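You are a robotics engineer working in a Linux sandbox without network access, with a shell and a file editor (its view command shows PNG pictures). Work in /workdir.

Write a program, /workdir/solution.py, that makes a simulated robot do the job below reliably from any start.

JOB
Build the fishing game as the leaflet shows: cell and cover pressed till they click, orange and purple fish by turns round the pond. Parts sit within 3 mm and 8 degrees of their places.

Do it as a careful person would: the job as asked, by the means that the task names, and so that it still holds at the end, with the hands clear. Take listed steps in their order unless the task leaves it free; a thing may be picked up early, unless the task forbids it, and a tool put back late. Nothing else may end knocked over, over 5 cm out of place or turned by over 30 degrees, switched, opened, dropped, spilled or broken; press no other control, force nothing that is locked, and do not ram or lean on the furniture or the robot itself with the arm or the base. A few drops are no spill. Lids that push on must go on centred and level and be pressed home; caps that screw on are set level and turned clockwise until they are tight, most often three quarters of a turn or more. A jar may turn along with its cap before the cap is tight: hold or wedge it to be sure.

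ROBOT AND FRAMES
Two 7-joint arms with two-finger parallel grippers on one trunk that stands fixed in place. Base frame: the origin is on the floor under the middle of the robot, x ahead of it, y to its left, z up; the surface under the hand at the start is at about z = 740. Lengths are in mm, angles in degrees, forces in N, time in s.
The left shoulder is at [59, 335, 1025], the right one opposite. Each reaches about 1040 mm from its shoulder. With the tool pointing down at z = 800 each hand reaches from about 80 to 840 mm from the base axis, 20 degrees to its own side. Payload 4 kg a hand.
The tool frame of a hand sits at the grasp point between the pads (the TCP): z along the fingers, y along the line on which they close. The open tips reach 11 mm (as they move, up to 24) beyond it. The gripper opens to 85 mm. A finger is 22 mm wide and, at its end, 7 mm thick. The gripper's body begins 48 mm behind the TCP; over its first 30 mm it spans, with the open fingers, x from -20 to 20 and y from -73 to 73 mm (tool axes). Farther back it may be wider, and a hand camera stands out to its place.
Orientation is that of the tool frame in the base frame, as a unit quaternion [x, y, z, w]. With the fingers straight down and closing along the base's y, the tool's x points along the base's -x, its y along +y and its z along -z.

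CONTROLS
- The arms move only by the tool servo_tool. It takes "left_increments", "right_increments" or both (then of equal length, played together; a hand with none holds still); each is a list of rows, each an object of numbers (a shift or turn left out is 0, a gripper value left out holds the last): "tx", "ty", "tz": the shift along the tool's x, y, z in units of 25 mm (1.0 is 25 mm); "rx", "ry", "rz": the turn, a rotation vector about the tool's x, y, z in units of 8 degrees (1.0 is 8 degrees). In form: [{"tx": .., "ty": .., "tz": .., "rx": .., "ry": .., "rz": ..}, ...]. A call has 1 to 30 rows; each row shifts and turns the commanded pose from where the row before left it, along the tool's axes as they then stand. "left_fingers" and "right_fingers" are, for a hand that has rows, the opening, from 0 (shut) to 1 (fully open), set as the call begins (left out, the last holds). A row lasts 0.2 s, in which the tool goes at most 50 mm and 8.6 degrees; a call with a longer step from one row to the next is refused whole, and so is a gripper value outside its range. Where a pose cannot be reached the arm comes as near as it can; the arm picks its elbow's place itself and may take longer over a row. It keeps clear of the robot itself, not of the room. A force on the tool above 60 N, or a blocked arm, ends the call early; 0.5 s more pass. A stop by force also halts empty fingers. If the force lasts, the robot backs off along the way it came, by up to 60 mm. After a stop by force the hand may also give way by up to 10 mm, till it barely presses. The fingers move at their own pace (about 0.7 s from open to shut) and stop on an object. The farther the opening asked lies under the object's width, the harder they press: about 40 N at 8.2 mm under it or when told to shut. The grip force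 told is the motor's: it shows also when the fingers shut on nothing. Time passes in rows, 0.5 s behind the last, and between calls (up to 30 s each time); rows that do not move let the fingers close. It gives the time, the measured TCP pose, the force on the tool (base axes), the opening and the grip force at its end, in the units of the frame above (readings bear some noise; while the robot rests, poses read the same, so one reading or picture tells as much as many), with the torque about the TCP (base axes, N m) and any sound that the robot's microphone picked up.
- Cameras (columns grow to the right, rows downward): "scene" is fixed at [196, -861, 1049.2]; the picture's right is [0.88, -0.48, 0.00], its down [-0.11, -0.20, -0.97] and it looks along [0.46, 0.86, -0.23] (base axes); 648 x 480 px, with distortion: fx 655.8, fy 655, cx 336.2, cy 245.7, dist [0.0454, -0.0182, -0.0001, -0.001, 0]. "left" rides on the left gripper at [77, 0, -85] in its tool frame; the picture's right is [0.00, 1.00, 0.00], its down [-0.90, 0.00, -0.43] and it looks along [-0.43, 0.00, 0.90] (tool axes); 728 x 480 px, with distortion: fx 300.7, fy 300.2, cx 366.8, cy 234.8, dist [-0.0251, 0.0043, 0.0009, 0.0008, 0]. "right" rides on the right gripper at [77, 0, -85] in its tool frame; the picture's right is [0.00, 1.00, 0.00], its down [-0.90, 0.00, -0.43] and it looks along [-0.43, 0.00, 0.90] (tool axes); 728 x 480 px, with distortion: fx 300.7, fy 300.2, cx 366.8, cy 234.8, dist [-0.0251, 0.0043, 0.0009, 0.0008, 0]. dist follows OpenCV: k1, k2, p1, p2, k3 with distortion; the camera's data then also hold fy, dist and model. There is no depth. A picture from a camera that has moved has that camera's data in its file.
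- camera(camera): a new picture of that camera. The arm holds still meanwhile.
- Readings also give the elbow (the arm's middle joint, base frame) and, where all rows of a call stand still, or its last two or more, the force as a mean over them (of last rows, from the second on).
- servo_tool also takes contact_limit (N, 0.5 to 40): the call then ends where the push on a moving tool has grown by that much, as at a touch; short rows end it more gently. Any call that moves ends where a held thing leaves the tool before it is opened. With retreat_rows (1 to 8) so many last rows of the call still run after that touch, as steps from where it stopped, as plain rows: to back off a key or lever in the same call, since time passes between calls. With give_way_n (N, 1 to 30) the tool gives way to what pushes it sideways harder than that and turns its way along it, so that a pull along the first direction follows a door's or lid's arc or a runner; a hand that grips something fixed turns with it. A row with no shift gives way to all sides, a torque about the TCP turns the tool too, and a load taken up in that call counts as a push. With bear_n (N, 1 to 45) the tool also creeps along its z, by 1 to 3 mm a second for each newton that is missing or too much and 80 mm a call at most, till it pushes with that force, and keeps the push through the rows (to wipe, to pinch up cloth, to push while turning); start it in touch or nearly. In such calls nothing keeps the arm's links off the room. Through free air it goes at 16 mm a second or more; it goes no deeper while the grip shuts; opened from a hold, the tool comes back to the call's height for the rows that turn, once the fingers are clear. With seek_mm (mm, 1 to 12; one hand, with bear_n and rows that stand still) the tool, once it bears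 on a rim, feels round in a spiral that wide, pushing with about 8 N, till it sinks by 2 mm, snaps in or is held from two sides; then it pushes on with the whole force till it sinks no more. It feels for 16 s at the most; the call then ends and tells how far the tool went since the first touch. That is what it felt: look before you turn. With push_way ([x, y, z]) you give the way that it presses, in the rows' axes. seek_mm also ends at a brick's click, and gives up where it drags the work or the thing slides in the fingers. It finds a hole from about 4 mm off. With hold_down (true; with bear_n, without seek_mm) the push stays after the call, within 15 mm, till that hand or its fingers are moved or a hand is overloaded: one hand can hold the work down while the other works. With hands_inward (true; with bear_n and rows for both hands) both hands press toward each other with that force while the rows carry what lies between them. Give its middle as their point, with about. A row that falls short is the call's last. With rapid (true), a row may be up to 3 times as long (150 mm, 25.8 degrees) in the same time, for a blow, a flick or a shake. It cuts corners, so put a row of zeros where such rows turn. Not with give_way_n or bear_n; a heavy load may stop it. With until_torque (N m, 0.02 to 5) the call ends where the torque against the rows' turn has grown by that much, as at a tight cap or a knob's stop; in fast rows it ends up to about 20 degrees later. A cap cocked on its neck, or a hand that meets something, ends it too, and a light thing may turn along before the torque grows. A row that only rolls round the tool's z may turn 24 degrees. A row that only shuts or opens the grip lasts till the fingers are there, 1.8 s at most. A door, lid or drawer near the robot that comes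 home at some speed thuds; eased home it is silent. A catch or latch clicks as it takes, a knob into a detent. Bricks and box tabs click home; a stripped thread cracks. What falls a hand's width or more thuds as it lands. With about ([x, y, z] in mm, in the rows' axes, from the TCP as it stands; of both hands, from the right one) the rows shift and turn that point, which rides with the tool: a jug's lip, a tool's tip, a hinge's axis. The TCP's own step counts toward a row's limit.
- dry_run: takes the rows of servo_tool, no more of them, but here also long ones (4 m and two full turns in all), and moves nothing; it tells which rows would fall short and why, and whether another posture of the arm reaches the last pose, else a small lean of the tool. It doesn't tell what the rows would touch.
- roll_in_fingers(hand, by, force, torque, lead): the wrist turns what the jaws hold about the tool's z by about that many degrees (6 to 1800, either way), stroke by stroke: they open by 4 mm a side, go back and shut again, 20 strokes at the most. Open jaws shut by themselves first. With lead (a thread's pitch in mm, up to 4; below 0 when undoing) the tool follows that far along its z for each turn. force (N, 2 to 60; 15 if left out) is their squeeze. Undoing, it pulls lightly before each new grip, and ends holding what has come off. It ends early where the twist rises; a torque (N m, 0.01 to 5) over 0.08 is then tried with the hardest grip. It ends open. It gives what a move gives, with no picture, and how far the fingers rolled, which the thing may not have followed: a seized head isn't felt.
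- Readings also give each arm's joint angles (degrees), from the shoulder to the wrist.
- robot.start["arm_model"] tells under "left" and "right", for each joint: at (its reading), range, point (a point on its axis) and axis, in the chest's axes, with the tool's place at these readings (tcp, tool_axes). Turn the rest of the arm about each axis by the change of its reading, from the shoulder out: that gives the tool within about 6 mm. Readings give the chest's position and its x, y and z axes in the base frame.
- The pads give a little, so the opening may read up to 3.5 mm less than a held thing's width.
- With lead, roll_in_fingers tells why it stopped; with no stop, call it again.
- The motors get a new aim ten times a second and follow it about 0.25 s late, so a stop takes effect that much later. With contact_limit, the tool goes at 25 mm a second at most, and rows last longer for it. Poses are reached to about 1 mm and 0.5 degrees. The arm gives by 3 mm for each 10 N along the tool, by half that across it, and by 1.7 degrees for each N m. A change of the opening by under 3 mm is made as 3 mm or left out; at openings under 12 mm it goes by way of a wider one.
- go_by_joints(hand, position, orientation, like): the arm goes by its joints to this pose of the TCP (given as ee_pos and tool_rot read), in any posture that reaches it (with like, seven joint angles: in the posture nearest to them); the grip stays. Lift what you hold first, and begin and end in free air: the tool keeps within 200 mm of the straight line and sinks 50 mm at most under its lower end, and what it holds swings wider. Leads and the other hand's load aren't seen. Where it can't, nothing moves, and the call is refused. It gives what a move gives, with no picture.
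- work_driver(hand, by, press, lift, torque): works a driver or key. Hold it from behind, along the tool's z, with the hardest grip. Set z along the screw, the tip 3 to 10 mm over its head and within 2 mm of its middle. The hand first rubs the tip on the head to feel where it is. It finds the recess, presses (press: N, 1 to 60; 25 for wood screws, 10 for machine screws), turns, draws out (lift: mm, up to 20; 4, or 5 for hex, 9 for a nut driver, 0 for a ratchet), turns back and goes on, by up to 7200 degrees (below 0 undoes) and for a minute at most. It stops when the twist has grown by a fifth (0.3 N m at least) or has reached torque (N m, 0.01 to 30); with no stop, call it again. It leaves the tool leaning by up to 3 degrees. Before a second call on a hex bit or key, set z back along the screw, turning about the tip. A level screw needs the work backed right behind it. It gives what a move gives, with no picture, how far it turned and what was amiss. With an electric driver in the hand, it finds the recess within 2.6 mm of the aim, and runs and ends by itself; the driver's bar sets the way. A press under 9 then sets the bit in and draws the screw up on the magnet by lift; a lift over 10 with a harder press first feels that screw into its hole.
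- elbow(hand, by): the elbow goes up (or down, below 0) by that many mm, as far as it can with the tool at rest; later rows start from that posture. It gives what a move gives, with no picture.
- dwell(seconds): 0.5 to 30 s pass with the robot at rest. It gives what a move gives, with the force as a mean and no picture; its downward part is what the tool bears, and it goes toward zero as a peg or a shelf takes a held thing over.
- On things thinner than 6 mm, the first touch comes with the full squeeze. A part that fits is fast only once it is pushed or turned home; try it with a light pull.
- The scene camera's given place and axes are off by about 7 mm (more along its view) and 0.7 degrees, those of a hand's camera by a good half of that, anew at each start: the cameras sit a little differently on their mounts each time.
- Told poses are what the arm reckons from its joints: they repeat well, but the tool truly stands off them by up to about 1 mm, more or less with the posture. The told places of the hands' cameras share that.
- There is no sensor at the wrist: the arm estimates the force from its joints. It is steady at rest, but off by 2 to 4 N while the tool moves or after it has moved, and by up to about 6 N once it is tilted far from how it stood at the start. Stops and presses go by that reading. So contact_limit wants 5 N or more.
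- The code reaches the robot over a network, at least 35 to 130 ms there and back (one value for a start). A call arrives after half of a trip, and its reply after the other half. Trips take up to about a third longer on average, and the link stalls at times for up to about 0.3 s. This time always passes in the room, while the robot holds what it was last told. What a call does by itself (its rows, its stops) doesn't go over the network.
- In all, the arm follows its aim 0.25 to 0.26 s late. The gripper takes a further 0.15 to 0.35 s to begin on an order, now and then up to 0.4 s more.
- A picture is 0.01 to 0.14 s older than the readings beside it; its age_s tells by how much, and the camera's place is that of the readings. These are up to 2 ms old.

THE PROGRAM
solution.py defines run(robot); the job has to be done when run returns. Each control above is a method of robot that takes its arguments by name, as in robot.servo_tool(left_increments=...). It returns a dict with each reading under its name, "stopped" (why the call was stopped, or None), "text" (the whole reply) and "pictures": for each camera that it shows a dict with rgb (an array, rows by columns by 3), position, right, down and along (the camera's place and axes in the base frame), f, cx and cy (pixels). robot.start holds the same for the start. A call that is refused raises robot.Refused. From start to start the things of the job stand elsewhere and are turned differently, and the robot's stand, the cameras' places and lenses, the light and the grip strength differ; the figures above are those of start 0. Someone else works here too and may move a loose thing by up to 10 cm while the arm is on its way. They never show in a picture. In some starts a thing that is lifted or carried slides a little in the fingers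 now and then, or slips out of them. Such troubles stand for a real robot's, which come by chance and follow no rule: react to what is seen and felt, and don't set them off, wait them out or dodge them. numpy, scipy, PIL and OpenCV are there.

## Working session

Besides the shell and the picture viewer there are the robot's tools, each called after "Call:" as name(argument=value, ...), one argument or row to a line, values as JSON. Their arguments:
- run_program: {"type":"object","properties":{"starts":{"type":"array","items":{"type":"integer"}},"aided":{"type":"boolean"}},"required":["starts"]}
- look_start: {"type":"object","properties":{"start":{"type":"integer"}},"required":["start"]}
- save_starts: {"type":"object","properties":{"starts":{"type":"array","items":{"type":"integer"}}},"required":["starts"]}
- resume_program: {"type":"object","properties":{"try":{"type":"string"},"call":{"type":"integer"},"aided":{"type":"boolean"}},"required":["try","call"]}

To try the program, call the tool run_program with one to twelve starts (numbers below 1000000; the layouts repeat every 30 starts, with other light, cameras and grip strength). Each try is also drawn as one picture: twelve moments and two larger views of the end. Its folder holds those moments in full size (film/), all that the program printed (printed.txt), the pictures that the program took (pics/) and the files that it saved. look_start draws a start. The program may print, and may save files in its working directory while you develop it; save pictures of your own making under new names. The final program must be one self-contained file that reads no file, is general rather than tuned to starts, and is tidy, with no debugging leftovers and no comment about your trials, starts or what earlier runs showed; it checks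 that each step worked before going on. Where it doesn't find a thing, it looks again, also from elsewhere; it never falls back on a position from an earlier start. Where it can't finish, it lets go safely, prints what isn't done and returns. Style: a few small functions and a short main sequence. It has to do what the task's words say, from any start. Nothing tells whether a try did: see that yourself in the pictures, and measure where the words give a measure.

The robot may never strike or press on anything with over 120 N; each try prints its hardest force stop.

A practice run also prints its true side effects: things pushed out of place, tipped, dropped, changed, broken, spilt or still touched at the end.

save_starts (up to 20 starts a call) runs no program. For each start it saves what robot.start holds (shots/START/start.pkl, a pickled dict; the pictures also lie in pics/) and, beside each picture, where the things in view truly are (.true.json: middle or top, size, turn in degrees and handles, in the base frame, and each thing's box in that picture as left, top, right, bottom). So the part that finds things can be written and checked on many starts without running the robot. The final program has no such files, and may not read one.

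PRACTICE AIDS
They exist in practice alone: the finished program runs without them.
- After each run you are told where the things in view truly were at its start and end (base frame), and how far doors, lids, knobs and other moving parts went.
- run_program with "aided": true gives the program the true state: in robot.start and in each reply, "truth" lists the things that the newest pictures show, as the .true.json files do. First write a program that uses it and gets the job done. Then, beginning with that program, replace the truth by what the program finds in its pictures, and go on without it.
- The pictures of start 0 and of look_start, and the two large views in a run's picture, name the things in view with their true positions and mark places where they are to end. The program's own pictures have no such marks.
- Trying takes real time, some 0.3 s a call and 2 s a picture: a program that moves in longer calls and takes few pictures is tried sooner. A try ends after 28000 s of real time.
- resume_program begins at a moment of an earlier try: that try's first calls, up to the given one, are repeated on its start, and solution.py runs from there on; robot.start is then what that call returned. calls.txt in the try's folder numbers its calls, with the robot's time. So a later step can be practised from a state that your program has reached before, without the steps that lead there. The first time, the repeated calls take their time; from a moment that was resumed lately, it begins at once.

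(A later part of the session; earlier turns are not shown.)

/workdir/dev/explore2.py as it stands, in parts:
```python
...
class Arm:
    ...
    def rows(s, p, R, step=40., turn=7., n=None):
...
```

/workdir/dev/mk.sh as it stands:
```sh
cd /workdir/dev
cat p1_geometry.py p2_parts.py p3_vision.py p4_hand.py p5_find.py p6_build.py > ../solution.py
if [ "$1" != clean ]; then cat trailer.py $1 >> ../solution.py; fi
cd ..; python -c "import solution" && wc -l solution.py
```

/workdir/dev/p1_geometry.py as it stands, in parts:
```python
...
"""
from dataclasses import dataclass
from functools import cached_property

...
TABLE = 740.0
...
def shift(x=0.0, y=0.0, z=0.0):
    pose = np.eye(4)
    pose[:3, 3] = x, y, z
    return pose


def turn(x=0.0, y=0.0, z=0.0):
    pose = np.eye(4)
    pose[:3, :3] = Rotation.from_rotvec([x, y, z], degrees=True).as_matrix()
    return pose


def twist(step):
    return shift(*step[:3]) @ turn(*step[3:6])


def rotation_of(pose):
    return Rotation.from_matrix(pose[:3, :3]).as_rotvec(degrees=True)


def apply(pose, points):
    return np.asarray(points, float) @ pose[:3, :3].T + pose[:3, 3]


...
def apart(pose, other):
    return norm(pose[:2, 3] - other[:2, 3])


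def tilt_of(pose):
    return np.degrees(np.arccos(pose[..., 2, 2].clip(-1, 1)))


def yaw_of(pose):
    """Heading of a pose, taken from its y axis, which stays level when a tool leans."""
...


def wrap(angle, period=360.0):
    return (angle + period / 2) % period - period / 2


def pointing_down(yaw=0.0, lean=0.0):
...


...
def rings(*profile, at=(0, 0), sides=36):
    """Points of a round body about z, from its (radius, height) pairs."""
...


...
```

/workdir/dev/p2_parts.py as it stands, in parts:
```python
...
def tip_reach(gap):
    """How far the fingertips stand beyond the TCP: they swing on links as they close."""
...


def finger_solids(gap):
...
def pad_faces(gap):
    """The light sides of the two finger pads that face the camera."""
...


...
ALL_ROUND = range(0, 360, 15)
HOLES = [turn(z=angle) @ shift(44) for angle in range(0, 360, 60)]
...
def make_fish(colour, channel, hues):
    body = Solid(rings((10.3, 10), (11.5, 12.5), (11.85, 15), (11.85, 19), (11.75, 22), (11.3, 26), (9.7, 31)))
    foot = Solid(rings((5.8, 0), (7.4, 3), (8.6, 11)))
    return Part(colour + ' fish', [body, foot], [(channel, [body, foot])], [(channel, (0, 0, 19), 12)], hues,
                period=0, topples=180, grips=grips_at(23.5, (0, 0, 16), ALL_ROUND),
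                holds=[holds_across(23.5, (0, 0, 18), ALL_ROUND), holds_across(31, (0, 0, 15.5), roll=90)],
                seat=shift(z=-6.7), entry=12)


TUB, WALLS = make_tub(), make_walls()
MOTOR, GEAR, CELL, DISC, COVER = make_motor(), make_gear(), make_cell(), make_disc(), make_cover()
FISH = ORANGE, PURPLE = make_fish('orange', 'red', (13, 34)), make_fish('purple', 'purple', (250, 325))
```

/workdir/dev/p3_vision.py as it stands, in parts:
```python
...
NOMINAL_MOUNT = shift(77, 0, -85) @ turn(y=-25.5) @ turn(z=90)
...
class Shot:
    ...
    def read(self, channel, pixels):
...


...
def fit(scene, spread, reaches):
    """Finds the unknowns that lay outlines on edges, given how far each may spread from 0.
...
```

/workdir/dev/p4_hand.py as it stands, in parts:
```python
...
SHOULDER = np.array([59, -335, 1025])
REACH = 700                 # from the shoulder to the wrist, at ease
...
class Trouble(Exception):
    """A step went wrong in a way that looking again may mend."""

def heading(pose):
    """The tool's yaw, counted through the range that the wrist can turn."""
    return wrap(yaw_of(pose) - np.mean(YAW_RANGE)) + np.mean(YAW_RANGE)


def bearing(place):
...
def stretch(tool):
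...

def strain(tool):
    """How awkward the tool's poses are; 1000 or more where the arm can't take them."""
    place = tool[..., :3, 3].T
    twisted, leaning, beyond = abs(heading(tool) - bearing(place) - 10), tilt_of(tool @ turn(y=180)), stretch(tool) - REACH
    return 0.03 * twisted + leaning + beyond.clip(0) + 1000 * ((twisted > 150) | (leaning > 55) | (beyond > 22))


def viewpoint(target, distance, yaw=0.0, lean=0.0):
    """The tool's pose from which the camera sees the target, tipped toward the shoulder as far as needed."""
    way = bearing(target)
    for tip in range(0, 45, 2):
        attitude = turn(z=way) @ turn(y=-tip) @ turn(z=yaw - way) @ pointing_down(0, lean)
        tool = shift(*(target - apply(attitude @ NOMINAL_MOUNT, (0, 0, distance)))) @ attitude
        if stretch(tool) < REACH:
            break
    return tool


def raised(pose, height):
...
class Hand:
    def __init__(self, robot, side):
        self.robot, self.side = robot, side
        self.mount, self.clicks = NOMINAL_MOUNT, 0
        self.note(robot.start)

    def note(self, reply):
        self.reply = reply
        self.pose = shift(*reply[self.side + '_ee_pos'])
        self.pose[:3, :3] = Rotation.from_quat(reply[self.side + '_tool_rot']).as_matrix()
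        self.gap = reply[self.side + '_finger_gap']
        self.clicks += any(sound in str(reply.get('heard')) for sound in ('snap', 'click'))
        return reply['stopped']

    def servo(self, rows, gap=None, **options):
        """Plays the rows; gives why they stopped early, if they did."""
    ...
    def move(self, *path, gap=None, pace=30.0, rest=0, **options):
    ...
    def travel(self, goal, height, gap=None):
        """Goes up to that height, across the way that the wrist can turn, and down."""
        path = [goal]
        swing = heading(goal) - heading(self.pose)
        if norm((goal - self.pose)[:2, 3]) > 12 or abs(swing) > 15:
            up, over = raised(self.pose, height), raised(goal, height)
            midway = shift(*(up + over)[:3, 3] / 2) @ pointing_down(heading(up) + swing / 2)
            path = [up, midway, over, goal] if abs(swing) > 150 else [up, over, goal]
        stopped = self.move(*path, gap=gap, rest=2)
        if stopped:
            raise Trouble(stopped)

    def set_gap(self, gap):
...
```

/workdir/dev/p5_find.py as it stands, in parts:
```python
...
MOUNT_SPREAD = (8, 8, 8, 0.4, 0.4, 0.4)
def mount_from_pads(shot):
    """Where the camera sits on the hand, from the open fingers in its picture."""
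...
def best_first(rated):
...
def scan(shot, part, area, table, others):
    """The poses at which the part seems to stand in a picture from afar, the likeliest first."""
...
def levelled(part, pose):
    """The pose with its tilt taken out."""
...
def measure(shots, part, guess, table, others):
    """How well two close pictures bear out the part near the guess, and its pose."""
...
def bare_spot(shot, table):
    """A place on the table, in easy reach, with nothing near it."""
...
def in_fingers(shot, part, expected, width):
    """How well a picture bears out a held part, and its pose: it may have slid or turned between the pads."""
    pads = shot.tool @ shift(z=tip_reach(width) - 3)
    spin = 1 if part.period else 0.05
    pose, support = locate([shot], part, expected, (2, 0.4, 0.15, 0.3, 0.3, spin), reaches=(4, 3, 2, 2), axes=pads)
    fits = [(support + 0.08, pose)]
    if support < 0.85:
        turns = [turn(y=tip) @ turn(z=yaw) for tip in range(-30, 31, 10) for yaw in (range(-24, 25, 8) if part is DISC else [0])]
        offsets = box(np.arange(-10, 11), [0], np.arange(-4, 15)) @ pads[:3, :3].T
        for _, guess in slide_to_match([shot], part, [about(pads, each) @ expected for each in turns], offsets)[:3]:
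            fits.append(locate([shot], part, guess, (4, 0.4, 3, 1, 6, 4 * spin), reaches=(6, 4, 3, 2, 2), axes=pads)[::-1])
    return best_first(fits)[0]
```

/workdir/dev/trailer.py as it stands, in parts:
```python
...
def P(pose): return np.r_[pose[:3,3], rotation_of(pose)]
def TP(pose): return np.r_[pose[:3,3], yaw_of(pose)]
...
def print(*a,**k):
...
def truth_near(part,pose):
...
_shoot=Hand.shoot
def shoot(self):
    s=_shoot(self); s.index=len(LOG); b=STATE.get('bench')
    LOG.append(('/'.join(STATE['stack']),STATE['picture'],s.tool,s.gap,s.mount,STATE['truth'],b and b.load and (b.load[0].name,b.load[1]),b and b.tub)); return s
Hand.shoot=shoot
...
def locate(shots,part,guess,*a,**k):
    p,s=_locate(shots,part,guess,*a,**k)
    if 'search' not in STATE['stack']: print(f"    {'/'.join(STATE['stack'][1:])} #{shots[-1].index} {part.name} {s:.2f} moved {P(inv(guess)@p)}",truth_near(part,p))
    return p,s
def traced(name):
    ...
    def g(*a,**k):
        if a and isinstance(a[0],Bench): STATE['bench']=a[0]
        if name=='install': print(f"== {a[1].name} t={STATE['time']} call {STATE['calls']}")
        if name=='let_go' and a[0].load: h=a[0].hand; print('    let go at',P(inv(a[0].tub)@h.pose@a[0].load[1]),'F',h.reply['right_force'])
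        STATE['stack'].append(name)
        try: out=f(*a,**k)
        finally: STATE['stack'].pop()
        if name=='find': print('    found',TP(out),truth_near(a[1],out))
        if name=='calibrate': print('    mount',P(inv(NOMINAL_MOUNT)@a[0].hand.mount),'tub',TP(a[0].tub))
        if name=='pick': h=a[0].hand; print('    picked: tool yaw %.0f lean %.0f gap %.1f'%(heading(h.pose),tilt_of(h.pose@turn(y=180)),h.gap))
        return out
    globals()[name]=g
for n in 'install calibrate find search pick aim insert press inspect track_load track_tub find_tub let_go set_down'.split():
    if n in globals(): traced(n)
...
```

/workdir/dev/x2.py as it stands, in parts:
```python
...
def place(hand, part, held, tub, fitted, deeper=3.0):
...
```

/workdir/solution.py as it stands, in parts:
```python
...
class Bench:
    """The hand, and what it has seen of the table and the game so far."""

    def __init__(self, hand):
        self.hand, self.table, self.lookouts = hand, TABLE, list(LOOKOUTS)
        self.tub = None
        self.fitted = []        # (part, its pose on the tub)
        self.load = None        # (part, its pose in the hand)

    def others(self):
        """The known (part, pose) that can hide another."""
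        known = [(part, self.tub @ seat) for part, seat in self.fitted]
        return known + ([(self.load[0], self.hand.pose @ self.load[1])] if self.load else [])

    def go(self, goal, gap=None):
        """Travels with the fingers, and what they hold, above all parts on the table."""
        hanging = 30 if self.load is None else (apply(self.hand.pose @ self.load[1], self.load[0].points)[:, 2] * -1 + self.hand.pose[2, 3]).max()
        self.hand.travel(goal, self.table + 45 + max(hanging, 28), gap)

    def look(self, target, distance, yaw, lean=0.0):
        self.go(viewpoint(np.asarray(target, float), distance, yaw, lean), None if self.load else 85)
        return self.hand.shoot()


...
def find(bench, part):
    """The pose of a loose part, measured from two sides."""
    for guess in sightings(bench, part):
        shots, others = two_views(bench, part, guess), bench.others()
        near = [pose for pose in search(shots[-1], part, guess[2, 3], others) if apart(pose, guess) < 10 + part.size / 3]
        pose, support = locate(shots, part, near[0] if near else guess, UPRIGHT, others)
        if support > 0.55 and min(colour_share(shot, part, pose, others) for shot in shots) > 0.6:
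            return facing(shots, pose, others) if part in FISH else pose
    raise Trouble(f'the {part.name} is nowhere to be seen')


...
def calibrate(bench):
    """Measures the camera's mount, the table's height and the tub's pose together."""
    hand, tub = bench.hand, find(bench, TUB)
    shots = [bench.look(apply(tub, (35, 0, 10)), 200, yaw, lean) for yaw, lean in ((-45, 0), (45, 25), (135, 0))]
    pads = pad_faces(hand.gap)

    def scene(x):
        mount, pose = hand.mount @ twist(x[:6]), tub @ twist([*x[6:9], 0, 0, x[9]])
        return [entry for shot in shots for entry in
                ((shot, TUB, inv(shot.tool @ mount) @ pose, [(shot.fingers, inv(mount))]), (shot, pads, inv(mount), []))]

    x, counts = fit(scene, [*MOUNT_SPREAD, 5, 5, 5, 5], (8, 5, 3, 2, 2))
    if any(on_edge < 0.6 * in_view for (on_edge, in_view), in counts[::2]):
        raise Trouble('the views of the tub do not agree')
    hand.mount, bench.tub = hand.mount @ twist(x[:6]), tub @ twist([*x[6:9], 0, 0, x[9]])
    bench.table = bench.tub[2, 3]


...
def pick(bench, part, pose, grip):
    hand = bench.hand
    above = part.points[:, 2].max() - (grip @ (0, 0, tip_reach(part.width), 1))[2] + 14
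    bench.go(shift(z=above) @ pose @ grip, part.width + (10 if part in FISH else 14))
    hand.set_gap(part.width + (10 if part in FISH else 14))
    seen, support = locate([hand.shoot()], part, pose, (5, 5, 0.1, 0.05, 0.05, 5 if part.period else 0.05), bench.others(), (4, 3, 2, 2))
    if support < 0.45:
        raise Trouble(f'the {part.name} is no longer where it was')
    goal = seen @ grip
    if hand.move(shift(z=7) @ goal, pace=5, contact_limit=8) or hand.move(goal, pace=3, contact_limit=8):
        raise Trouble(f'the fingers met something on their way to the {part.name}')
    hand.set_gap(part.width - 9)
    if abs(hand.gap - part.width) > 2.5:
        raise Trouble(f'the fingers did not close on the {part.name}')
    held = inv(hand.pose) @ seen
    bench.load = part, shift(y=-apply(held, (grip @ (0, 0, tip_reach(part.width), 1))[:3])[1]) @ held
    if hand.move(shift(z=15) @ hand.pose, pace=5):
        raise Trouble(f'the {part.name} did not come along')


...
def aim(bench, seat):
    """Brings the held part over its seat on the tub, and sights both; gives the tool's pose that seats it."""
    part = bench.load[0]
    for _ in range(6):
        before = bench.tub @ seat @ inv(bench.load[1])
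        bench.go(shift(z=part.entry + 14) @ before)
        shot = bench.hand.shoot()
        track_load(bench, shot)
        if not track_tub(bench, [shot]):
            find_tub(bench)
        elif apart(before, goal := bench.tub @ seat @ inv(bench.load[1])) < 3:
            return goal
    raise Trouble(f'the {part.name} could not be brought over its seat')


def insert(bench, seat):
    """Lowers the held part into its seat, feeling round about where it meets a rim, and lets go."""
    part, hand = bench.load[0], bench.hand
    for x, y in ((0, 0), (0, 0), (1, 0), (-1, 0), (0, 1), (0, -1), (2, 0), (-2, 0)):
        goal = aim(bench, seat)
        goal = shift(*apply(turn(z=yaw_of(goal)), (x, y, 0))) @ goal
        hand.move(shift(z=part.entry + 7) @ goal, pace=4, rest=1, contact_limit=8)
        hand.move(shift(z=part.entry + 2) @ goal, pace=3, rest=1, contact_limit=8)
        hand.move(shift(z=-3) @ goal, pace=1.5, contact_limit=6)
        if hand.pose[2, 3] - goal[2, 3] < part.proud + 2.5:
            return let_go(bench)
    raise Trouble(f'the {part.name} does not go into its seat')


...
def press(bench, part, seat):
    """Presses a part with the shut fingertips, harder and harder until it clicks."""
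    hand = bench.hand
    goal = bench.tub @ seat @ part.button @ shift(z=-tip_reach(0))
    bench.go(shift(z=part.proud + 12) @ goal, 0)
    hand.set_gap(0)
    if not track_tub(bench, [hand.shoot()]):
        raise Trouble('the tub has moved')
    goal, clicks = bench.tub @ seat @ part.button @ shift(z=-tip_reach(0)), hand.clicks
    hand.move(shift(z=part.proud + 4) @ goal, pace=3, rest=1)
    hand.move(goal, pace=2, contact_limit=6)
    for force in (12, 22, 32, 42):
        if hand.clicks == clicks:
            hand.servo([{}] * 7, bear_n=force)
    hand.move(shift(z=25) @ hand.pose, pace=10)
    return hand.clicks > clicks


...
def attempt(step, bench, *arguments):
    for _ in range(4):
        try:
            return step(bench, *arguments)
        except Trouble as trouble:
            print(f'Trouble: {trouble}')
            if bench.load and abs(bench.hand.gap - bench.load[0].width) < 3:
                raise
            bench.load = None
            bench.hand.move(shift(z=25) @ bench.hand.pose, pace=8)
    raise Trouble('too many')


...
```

```bash
cd /workdir/dev; python - <<'E'
s=open('p2_parts.py').read()
s=s.replace("rings((10.3, 10), (11.5, 12.5), (11.85, 15), (11.85, 19), (11.75, 22), (11.3, 26), (9.7, 31))","rings((10.2, 10), (11.6, 12.5), (11.85, 15), (11.85, 19), (11.75, 22), (11.15, 26), (9.95, 31))")
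s=s.replace("rings((5.8, 0), (7.4, 3), (8.6, 11))","rings((6.3, 0), (8, 3), (8.75, 6), (8.75, 11))")
open('p2_parts.py','w').write(s)
s=open('p5_find.py').read()
s=s.replace("fits = [(support + 0.08, pose)]\n    if support < 0.85:","fits = [(support + 0.15, pose)]\n    if support < 0.8:")
open('p5_find.py','w').write(s)
s=open('p4_hand.py').read()
a=s.index("def strain"); b=s.index("def viewpoint")
s=s[:a]+'''def strain(tools, most_lean=35):
    """How awkward the tool's poses are; 1000 or more where the arm can't take them."""
    way = bearing(tools[..., :3, 3].T)
    twisted, leaning, beyond = abs(heading(tools) - way - 10), tilt_of(tools @ turn(y=180)), stretch(tools) - REACH
    outward = tools[..., 0, 2] * np.cos(np.radians(way)) + tools[..., 1, 2] * np.sin(np.radians(way))
    unfit = (twisted > 150) | (leaning > most_lean) | (beyond > 22) | (abs(outward - 0.08) > 0.5)
    return 0.03 * twisted + leaning + 0.01 * leaning ** 2 + beyond.clip(0) + 1000 * unfit


'''+s[b:]
s=s.replace("""        if norm((goal - self.pose)[:2, 3]) > 12 or abs(swing) > 15:""","""        if apart(goal, self.pose) > 12 or norm(rotation_of(inv(self.pose) @ goal)) > 15:""")
s=s.replace("""    def shoot(self):""",'''    def flip_wrist(self):
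        """Bends the wrist the other way, in which the camera can turn far to both sides."""
        for x, y in ((560, -300), (600, -300), (520, -250), (560, -200)) * 3:
            if self.reply[self.side + '_joint angles'][5] < 0:
                return
            self.move(raised(self.pose, 950), shift(x, y, 1050) @ pointing_down())
            with suppress(self.robot.Refused):
                self.note(self.robot.go_by_joints(hand=self.side, position=[x, y, 1050], orientation=[0, 1, 0, 0],
                                                  like=[-24, 45, -50, 75, -135, -75, -30]))
        raise Trouble('the wrist does not flip')

    def shoot(self):''')
open('p4_hand.py','w').write(s)
s=open('p1_geometry.py').read()
s=s.replace("from dataclasses import dataclass\n","from contextlib import suppress\nfrom dataclasses import dataclass\n")
open('p1_geometry.py','w').write(s)
E
cat > p6_build.py <<'E'
# ---------------------------------------------------------------- the bench

WORK_AREA = (260, 820), (-660, 250)
LOOKOUTS = [(570, -330, 0), (620, 10, 30), (450, -130, 0), (700, -200, 0), (600, -470, -30), (500, 130, 30),
            (600, -300, 70), (620, 0, -40)]     # x and y of the spot looked at, and the tool's yaw


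@dataclass
class Load:
    part: Part
    pose: np.ndarray            # in the hand
    width: float


class Bench:
    """The hand, and what it has seen of the table and the game so far."""

    def __init__(self, hand):
        self.hand, self.table, self.lookouts = hand, TABLE, list(LOOKOUTS)
        self.tub = None
        self.spot = None        # a bare place on the table
        self.fitted = []        # (part, its pose on the tub)
        self.load = None
        self.last = None        # where the part in work was last, on the tub's axes
        self.blocked = []       # the tool's poses in which taking it has failed

    def others(self):
        """The known (part, pose) that can hide another."""
        known = [(part, self.tub @ seat) for part, seat in self.fitted]
        return known + ([(self.load.part, self.hand.pose @ self.load.pose)] if self.load else [])

    def go(self, goal, gap=None):
        """Travels with the fingers, and what they hold, above all parts on the table."""
        hanging = 28
        for tool in (self.hand.pose, goal) if self.load else ():
            hanging = max(hanging, tool[2, 3] - apply(tool @ self.load.pose, self.load.part.points)[:, 2].min())
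        self.hand.travel(goal, self.table + 48 + hanging, gap)

    def look(self, target, distance, yaw, lean=0.0):
        self.go(viewpoint(np.asarray(target, float), distance, yaw, lean), None if self.load else 85)
        return self.hand.shoot()


def sightings(bench, part):
    """Yields the poses at which the part may lie: where it was last, then what shows from one lookout after another."""
    if bench.last is not None and part is not TUB:
        yield bench.tub @ bench.last
    for lookout in list(bench.lookouts):
        shot = bench.look((*lookout[:2], bench.table), 300, lookout[2])
        found = [(quality, pose) for quality, pose in scan(shot, part, WORK_AREA, bench.table, bench.others())
                 if all(other is not part or apart(pose, place) > 18 for other, place in bench.others())]
        if part in FISH:        # first one that lies on the game, then the farthest, which leaves the arm the least choice
            found = best_first([((apart(pose, bench.tub) < 80, quality > 0.4, norm(pose[:2, 3] - SHOULDER[:2])) @ np.array([4e3, 2e3, 1]),
                                 pose @ turn(z=bearing(pose[:3, 3]) + 180 - yaw_of(pose))) for quality, pose in found])
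        for _, pose in found[:3]:
            bench.lookouts.sort(key=lambda other: other != lookout)
            yield pose


def two_views(bench, part, pose):
    """Close pictures from two sides; of a fish, from the side of its eyes."""
    middle = apply(pose, part.middle)
    side = wrap(yaw_of(pose) + 180 - bearing(middle)).clip(-100, 100) if part in FISH else 0
    yaws = bearing(middle) + side + np.array([-45, 45])
    yaws = yaws[np.argsort(abs(yaws - heading(bench.hand.pose)))]
    return [bench.look(middle, 170 + 0.2 * part.size, yaw, 15 if part in FISH else 5) for yaw in yaws]


def find(bench, part):
    """The part's pose, measured from close by."""
    for guess in sightings(bench, part):
        shots = two_views(bench, part, guess)
        quality, pose = measure(shots, part, guess, bench.table, bench.others())
        if part is not TUB and apart(guess, bench.tub @ shift(30)) < 110:
            track_tub(bench, shots, [(part, pose)])
        if quality > 0.45:
            return pose
    raise Trouble(f'the {part.name} is nowhere to be seen')


def track_tub(bench, shots, others=()):
    """Updates the tub's pose from new pictures; if it is not where it was, looks for it and ends the step."""
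    pose, support = locate(shots, TUB, bench.tub, others=[*bench.others(), *others])
    bench.tub = pose if support > 0.6 else find(bench, TUB)
    if support <= 0.6:
        raise Trouble('the tub has moved')


def find_spot(bench):
    bench.spot = bare_spot(bench.look((480, -220, bench.table), 330, 0), bench.table)


def calibrate(bench):
    """Measures the camera's mount, the table's height and the tub's pose together."""
    hand, tub = bench.hand, find(bench, TUB)
    shots = [bench.look(apply(tub, (35, 0, 10)), 200, yaw, lean) for yaw, lean in ((-45, 0), (45, 25), (135, 0))]
    pads = pad_faces(hand.gap)

    def scene(x):
        mount, pose = hand.mount @ twist(x[:6]), tub @ twist([*x[6:9], 0, 0, x[9]])
        return [entry for shot in shots for entry in
                ((shot, TUB, inv(shot.tool @ mount) @ pose, [(shot.fingers, inv(mount))]), (shot, pads, inv(mount), []))]

    x, counts = fit(scene, [*MOUNT_SPREAD, 5, 5, 5, 5], (8, 5, 3, 2, 2))
    if any(on_edge < 0.6 * in_view for (on_edge, in_view), in counts[::2]):
        raise Trouble('the views of the tub do not agree')
    hand.mount, bench.tub = hand.mount @ twist(x[:6]), tub @ twist([*x[6:9], 0, 0, x[9]])
    bench.table = bench.tub[2, 3]
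    find_spot(bench)
    return True


# ---------------------------------------------------------------- choosing a grip

def crowding(bench, tools, gap, obstacles):
    """How deep the fingers would stand in the table or in any (part, pose on the tub), at each of the tool's poses."""
    corners = np.vstack([solid.points for solid in finger_solids(gap)])
    points = corners @ tools[:, :3, :3].transpose(0, 2, 1) + tools[:, None, :3, 3]
    depth = bench.table + 2 - points[..., 2]
    near = (depth > -40) & (norm(points - apply(bench.tub, (30, 0, 0)), axis=-1) < 120)
    for part, seat in obstacles:
        local = apply(inv(bench.tub @ seat), points[near])
        depth[near] = np.max([depth[near], *(solid.depth(local) + 2 for solid in part.solids)], axis=0)
    return depth.max(axis=1, initial=0)


def effort(bench, tools, gap, obstacles=()):
    """The cost of the tool's poses. Only on the bare spot is there room to lean far."""
    cost = strain(tools, np.where(norm(tools[:, :2, 3] - bench.spot[:2, 3], axis=1) < 60, 50, 35))
    cost[cost < 1000] += 20 * crowding(bench, tools[cost < 1000], gap, obstacles)
    return cost


def plan(bench, part, pose, families, goals):
    """Chooses among the grips and the (extra cost, pose) to bring the part to; gives the cost, goal and grip.

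    The grip is told as the part's pose, the tool's pose on it, and the width.
    """
    options = [(np.inf, None, None)]
    for width, grips in families:
        poses, grips = np.repeat(pose @ np.array(part.twins), len(grips), axis=0), np.tile(grips, (len(part.twins), 1, 1))
        taking = effort(bench, poses @ grips, width + 10, [(WALLS, np.eye(4)), *bench.fitted])
        for tool in bench.blocked:
            taking += 150 * (norm(((poses @ grips - tool) * (25, 25, 25, 1))[:, :3], axis=(1, 2)) < 18)
        poses, grips, taking = (each[taking < 1000] for each in (poses, grips, taking))
        for extra, goal in goals if len(grips) else ():
            cost = taking + effort(bench, goal @ grips, width) + extra
            options.append((cost.min(), goal, (poses[cost.argmin()], grips[cost.argmin()], width)))
    return min(options, key=lambda option: option[0])


def resting(bench, part, attitude):
    """The part's pose when it lies on the bare spot in that attitude."""
    pose = bench.spot @ attitude @ inv(shift(*part.middle))
    return shift(z=bench.table - apply(pose, part.points)[:, 2].min()) @ pose


def stopovers(bench, part):
    """(extra cost, pose) on the bare spot: upright, or else lying crosswise to the arm, from where it can be stood up."""
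    goals = [(100, turn(z=yaw)) for yaw in ALL_ROUND]
    if not part.period:
        goals += [(200 + 2 * tilt, turn(z=bearing(bench.spot[:3, 3]) + side) @ turn(y=tilt) @ turn(z=spin))
                  for tilt in (90, 130) for side in (90, -90) for spin in ALL_ROUND]
    return [(extra, resting(bench, part, attitude)) for extra, attitude in goals]


# ---------------------------------------------------------------- taking and fitting

def pick(bench, part, pose, grip, width):
    hand = bench.hand
    bench.go(pose @ grip @ shift(z=apply(inv(grip), part.points)[:, 2].min() - tip_reach(width) - 14), width + 10)
    hand.set_gap(width + 10)
    spread = (5, 5, 0.1, 0.05, 0.05, 5 if part.period or tilt_of(pose) > 45 else 0.05)
    seen, support = locate([hand.shoot()], part, pose, spread, bench.others(), (4, 3, 2, 2), shift(*apply(pose, part.middle)))
    goal = seen @ grip
    bench.blocked.append(goal)
    if support < 0.4:
        raise Trouble(f'the {part.name} is no longer where it was')
    if not hand.move(goal @ shift(z=-7), pace=5, contact_limit=8):
        hand.move(goal, pace=3, contact_limit=8)
    if norm((goal - hand.pose)[:3, 3]) > 3.5:
        raise Trouble(f'the fingers did not get down to the {part.name}')
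    hand.set_gap(width - 9)
    held = inv(hand.pose) @ seen
    bench.load = Load(part, shift(y=-apply(held @ grip, (0, 0, tip_reach(width)))[1]) @ held, width)
    if abs(hand.gap - width) > 2.5:
        let_go(bench)
        raise Trouble(f'the fingers did not close on the {part.name}')
    bench.blocked.clear()
    if hand.move(shift(z=15) @ hand.pose, pace=5):
        raise Trouble(f'the {part.name} did not come along')


def track_load(bench, shot):
    """Updates the held part's pose in the hand; tells whether it was seen there."""
    load = bench.load
    support, pose = in_fingers(shot, load.part, shot.tool @ load.pose, load.width)
    if support > 0.55:
        load.pose = inv(shot.tool) @ pose
    return support > 0.55


def aim(bench, seat):
    """Brings the held part over its seat on the tub, and sights both; gives the tool's pose that seats it."""
    load = bench.load
    for _ in range(4):
        before = bench.tub @ seat @ inv(load.pose)
        bench.go(shift(z=load.part.entry + 14) @ before)
        shot = bench.hand.shoot()
        if not track_load(bench, shot):
            raise Trouble(f'the {load.part.name} has slipped')
        with suppress(TubMoved):
            track_tub(bench, [shot])
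            if apart(shot.tool, goal := bench.tub @ seat @ inv(load.pose)) < 3:
                return goal
    raise Trouble(f'the {load.part.name} could not be brought over its seat')


def insert(bench, seat):
    """Lowers the held part into its seat, feeling round about where it meets a rim, and lets go."""
    part, hand = bench.load.part, bench.hand
    for x, y in ((0, 0), (0, 0), (1, 0), (-1, 0), (0, 1), (0, -1), (2, 0), (-2, 0)):
        goal = aim(bench, seat)
        goal = shift(*apply(turn(z=yaw_of(goal)), (x, y, 0))) @ goal
        hand.move(shift(z=part.entry + 7) @ goal, pace=4, rest=1, contact_limit=8)
        hand.move(shift(z=part.entry + 2) @ goal, pace=3, rest=1, contact_limit=8)
        hand.move(shift(z=-3) @ goal, pace=1.5, contact_limit=6)
        if hand.pose[2, 3] - goal[2, 3] < part.proud + 2.5:
            return let_go(bench)
    raise Trouble(f'the {part.name} does not go into its seat')


def set_down(bench, pose):
    """Lowers the held part to that pose on the table, and lets go."""
    hand, load = bench.hand, bench.load
    bench.go(shift(z=25) @ pose @ inv(load.pose))
    track_load(bench, hand.shoot())
    if not hand.move(shift(z=8) @ pose @ inv(load.pose), pace=4, rest=1, contact_limit=8):
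        hand.move(shift(z=-8) @ pose @ inv(load.pose), pace=1.5, contact_limit=6)
    let_go(bench)


def let_go(bench):
    hand = bench.hand
    hand.set_gap(hand.gap + 6)
    bench.last, bench.load = inv(bench.tub) @ hand.pose @ bench.load.pose, None
    hand.move(hand.pose @ shift(z=-25), pace=8)


def carry(bench, part, pose, seats):
    """Takes the part to one of the seats; where no grip serves both ends, it is set down anew instead."""
    cost, goal, grip = plan(bench, part, pose, [part.grips], [(0, bench.tub @ seat) for seat in seats])
    at_spot = norm(apply(pose, part.middle)[:2] - bench.spot[:2, 3]) < 40
    if cost < (1000 if at_spot else 130):
        pick(bench, part, *grip)
        return insert(bench, inv(bench.tub) @ goal)
    if not at_spot:
        find_spot(bench)
    cost, goal, grip = plan(bench, part, pose, [part.grips, *part.holds], stopovers(bench, part))
    if cost >= 1000:
        bench.blocked.clear()
        raise Trouble(f'there is no way to take the {part.name}')
    pick(bench, part, *grip)
    set_down(bench, goal)


def press(bench, part, seat):
    """Presses a part with the shut fingertips, harder and harder until it clicks."""
    hand, button = bench.hand, seat @ part.button @ shift(z=-tip_reach(0))
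    bench.go(shift(z=part.proud + 12) @ bench.tub @ button, 0)
    hand.set_gap(0)
    track_tub(bench, [hand.shoot()], [(part, bench.tub @ seat)])
    hand.move(shift(z=part.proud + 4) @ bench.tub @ button, pace=3, rest=1)
    hand.move(bench.tub @ button, pace=2, contact_limit=6)
    for force in (12, 22, 32, 42):
        if not hand.clicked:
            hand.servo([{}] * 7, bear_n=force)
    hand.move(shift(z=25) @ hand.pose, pace=10)


def sits_in(bench, part, pose, seat):
    """Whether a part lies true in its seat, or as high over it as it does before it is pressed."""
    for twin in part.twins:
        off = inv(bench.tub @ seat) @ pose @ twin
        x, y, z = apply(off, part.middle) - part.middle
        if np.hypot(x, y) < 2.2 and abs(z) < 2 + part.proud * (not bench.hand.clicked) and norm(rotation_of(off)) < 6:
            return True
    return False


def advance(bench, part, seats):
    """Looks how the part lies and does the next thing that it needs; tells whether it is fitted."""
    pose = find(bench, part)
    bench.last = inv(bench.tub) @ pose
    seat = next((seat for seat in seats if sits_in(bench, part, pose, seat)), None)
    if seat is None:
        bench.hand.clicked = False
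        carry(bench, part, pose, seats)
    elif part.proud and not bench.hand.clicked:
        press(bench, part, seat)
    else:
        bench.fitted.append((part, seat))
        return True


def empty_hand(bench):
    """After trouble: notes where a part has left the fingers, or sets it down if they still hold it."""
    hand, load = bench.hand, bench.load
    hand.move(shift(z=20) @ hand.pose, pace=8, rest=3)
    if load and hand.gap > load.width - 6:
        set_down(bench, resting(bench, load.part, np.eye(4) if tilt_of(hand.pose @ load.pose) > 999 else shift(*-(hand.pose @ load.pose)[:3, 3]) @ hand.pose @ load.pose))
    elif load:
        pose = levelled(load.part, hand.pose @ load.pose)
        bench.last, bench.load = inv(bench.tub) @ shift(z=bench.table - pose[2, 3]) @ pose, None


def persist(bench, step, *arguments):
    """Repeats a step until it tells that it is done, recovering from trouble on the way."""
    troubled = False
    for _ in range(16):
        try:
            if troubled:
                empty_hand(bench)
                bench.hand.flip_wrist()
            troubled = False
            if step(bench, *arguments):
                return
        except Trouble as trouble:
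            print(f'Trouble: {trouble}')
            troubled = True
    raise Trouble('too many tries')


def install(bench, part, seats, last=None):
    bench.last, bench.blocked, bench.hand.clicked = last, [], False
    persist(bench, advance, part, [seat for seat in seats if all(other is not part or apart(seat, taken) > 1 for other, taken in bench.fitted)])


def get_ready(robot):
    left, hand = Hand(robot, 'left'), Hand(robot, 'right')
    hand.mount = mount_from_pads(hand.shoot())
    left.move(shift(380, 420, 1080) @ pointing_down(-20))
    hand.flip_wrist()
    return hand


STEPS = [(part, [part.seat]) for part in (MOTOR, GEAR, CELL, DISC, COVER)]
STEPS += [(fish, [DISC.seat @ hole @ fish.seat for hole in HOLES[first::2]]) for first, fish in enumerate(FISH) for _ in range(3)]


def run(robot):
    bench = Bench(get_ready(robot))
    persist(bench, calibrate)
    for part, seats in STEPS:
        install(bench, part, seats)
    for _ in range(6):
        fish, seat = bench.fitted.pop(5)
        install(bench, fish, [seat], last=seat)
    bench.look(apply(bench.tub, (35, 0, 10)), 260, 0)


E
python - <<'E'
s=open('p4_hand.py').read()
s=s.replace("self.mount, self.clicks = NOMINAL_MOUNT, 0","self.mount, self.clicked = NOMINAL_MOUNT, False")
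s=s.replace("self.clicks += any(","self.clicked |= any(")
s=s.replace('''def heading(pose):''','''class TubMoved(Trouble):
    """The tub was found again at another place."""


def heading(pose):''')
open('p4_hand.py','w').write(s)
s=open('p6_build.py').read()
s=s.replace("raise Trouble('the tub has moved')","raise TubMoved('the tub has moved')")
s=s.replace("""        set_down(bench, resting(bench, load.part, np.eye(4) if tilt_of(hand.pose @ load.pose) > 999 else shift(*-(hand.pose @ load.pose)[:3, 3]) @ hand.pose @ load.pose))
""","""        set_down(bench, resting(bench, load.part, turn(*rotation_of(hand.pose @ load.pose))))
""")
s=s.replace("""        pick(bench, part, *grip)
        return insert(bench, inv(bench.tub) @ goal)""","""        seat = inv(bench.tub) @ goal
        pick(bench, part, *grip)
        return insert(bench, seat)""")
open('p6_build.py','w').write(s)
s=open('trailer.py').read()
s=s.replace("b and b.load and (b.load[0].name,b.load[1])","b and b.load and (b.load.part.name,b.load.pose)")
s=s.replace("h.pose@a[0].load[1]","h.pose@a[0].load.pose")
s=s.replace("if 'search' not in STATE['stack']:","if not {'scan','measure','in_fingers'}&set(STATE['stack']):")
s=s.replace("'install calibrate find search pick aim insert press inspect track_load track_tub find_tub let_go set_down'","'install calibrate find scan measure in_fingers rummage plan find_spot pick aim insert press track_tub let_go set_down empty_hand'")
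s=s.replace("        if name=='find': print('    found',TP(out),truth_near(a[1],out))\n","""        if name=='measure': print(f'    measure #{a[0][-1].index} {a[1].name} q={out[0]:.2f}',TP(out[1]),truth_near(a[1],out[1]),'RUMMAGED' if STATE.pop('rum',0) else '')
        if name=='rummage': STATE['rum']=1
        if name=='scan': print(f'    scan #{a[0].index}',[(round(float(q),2),*p[:2,3].astype(int).tolist()) for q,p in out])
        if name=='in_fingers': print(f'    in_fingers #{a[0].index} {out[0]:.2f} moved',P(inv(a[2])@out[1]),truth_near(a[1],out[1]))
        if name=='plan' and out[1] is not None: print(f'    plan cost {out[0]:.0f} goal',TP(out[1]),'tilt %.0f width %.0f'%(tilt_of(out[1]),out[2][2]),'leans %.0f %.0f'%tuple(tilt_of(p@out[2][1]@turn(y=180)) for p in (out[2][0],out[1])))
        if name=='find_spot': print('    spot',a[0].spot[:3,3])
        if name in('set_down','press','empty_hand'): print('   ',name,'done, call',STATE['calls'])
""")
open('trailer.py','w').write(s)
E
cat > drops.py <<'E'

import random
DROPS={'p':1.0,'left':{}, 'only':None}
_go=Bench.go
def go(self,goal,gap=None):
    if self.load and STATE['stack'][-1]=='aim' and apart(goal,self.hand.pose)>30 and DROPS['left'].setdefault(len(self.fitted),1)>0:
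        DROPS['left'][len(self.fitted)]-=1
        hand=self.hand; servo=hand.servo
        def cut(rows,gap=None,**o):
            del hand.servo
            k=RNG.randrange(1,len(rows)-2); servo(rows[:k],gap,**o); servo(rows[k:k+2]+[{}]*2,self.load.width+5); servo([{}]*4,self.load.width-9)
            print('    INJECTED DROP at',hand.pose[:3,3],'call',STATE['calls']); return 'injected drop'
        hand.servo=cut
    return _go(self,goal,gap)
Bench.go=go
_run2=_run
def _run(robot):
    global RNG
    RNG=random.Random(int(robot.start['right_ee_pos'][0]*10)); DROPS['left'].clear(); _run2(robot)
E
sh mk.sh drops.py
```

```text
1163 solution.py
```

Call:
run_program(
  starts=[14],
  aided=true,
)

```text
start 14: the program ran to its end; ended at 1461 s after 752 calls; force stops 0; side effects: none; picture: runs/013_start14/film.png
truly, at the start (base frame, mm): game tub middle [592.0, -116.0, 755.0], turned -95.0 degrees; game motor middle [514.0, -273.0, 748.0], turned 26.0 degrees; drive gear middle [444.0, -318.0, 747.0], turned -71.0 degrees; pond disc middle [589.0, 88.0, 754.0], turned -75.0 degrees; orange fish middle [730.0, 140.0, 759.0], turned -140.0 degrees; purple fish middle [730.0, 8.0, 759.0], turned -115.0 degrees; orange fish middle [730.0, 96.0, 759.0], turned -90.0 degrees; purple fish middle [730.0, -36.0, 759.0], turned -65.0 degrees; orange fish middle [730.0, 52.0, 759.0], turned -40.0 degrees; purple fish middle [730.0, -80.0, 759.0], turned -15.0 degrees; red cell middle [675.0, -413.0, 747.0], turned -107.0 degrees; motor cover middle [735.0, -333.0, 750.0], turned -80.0 degrees; black lever middle [575.0, 289.0, 763.0], turned -90.0 degrees; white plunger middle [575.0, 340.0, 757.0], turned 90.0 degrees; labelled cover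 middle [675.0, 315.0, 754.0], turned -90.0 degrees
truly, at the end (base frame, mm): game tub middle [618.0, -142.0, 755.0], turned -133.0 degrees; game motor middle [563.0, -181.0, 754.0], turned -46.0 degrees; drive gear middle [585.0, -179.0, 759.0], turned -159.0 degrees; pond disc middle [639.0, -121.0, 766.0], turned -73.0 degrees; orange fish middle [681.0, -131.0, 761.0], turned 76.0 degrees; purple fish middle [669.0, -89.0, 761.0], turned 138.0 degrees; orange fish middle [609.0, -153.0, 761.0], turned -43.0 degrees; purple fish middle [596.0, -111.0, 761.0], turned -106.0 degrees; orange fish middle [626.0, -78.0, 761.0], turned -165.0 degrees; purple fish middle [651.0, -163.0, 761.0], turned 17.0 degrees; red cell middle [560.0, -207.0, 754.0], turned -133.0 degrees; motor cover middle [570.0, -194.0, 760.0], turned -133.0 degrees; fishing game leaflet middle [894.0, -42.0, 873.0], turned -86.0 degrees; white plunger middle [575.0, 340.0, 757.0], turned 90.0 degrees; black lever middle [575.0, 289.0, 763.0], turned -90.0 degrees; open housing middle [615.0, 480.0, 754.0], turned -90.0 degrees
Trouble: injected drop
Trouble: injected drop
Trouble: the fingers did not close on the gear
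Trouble: the tub has moved
Trouble: the fingers did not close on the gear
Trouble: the gear does not go into its seat
Trouble: injected drop
Trouble: injected drop
Trouble: injected drop
Trouble: injected drop
Trouble: the fingers did not get down to the orange fish
Trouble: injected drop
Trouble: injected drop
Trouble: injected drop
Trouble: injected drop
Trouble: injected drop
EVAL ok mot 1.3/-3/0 gea 1.2/0/0 cel 0.1/0/0 dis 1.1/0/0 cov 0.4/0/0 ora 1.1/-1/0 pur 1.2/1/0 ora 0.9/0/0 pur 0.9/-3/0 ora 0.4/-2/0 pur 0.9/0/0
```

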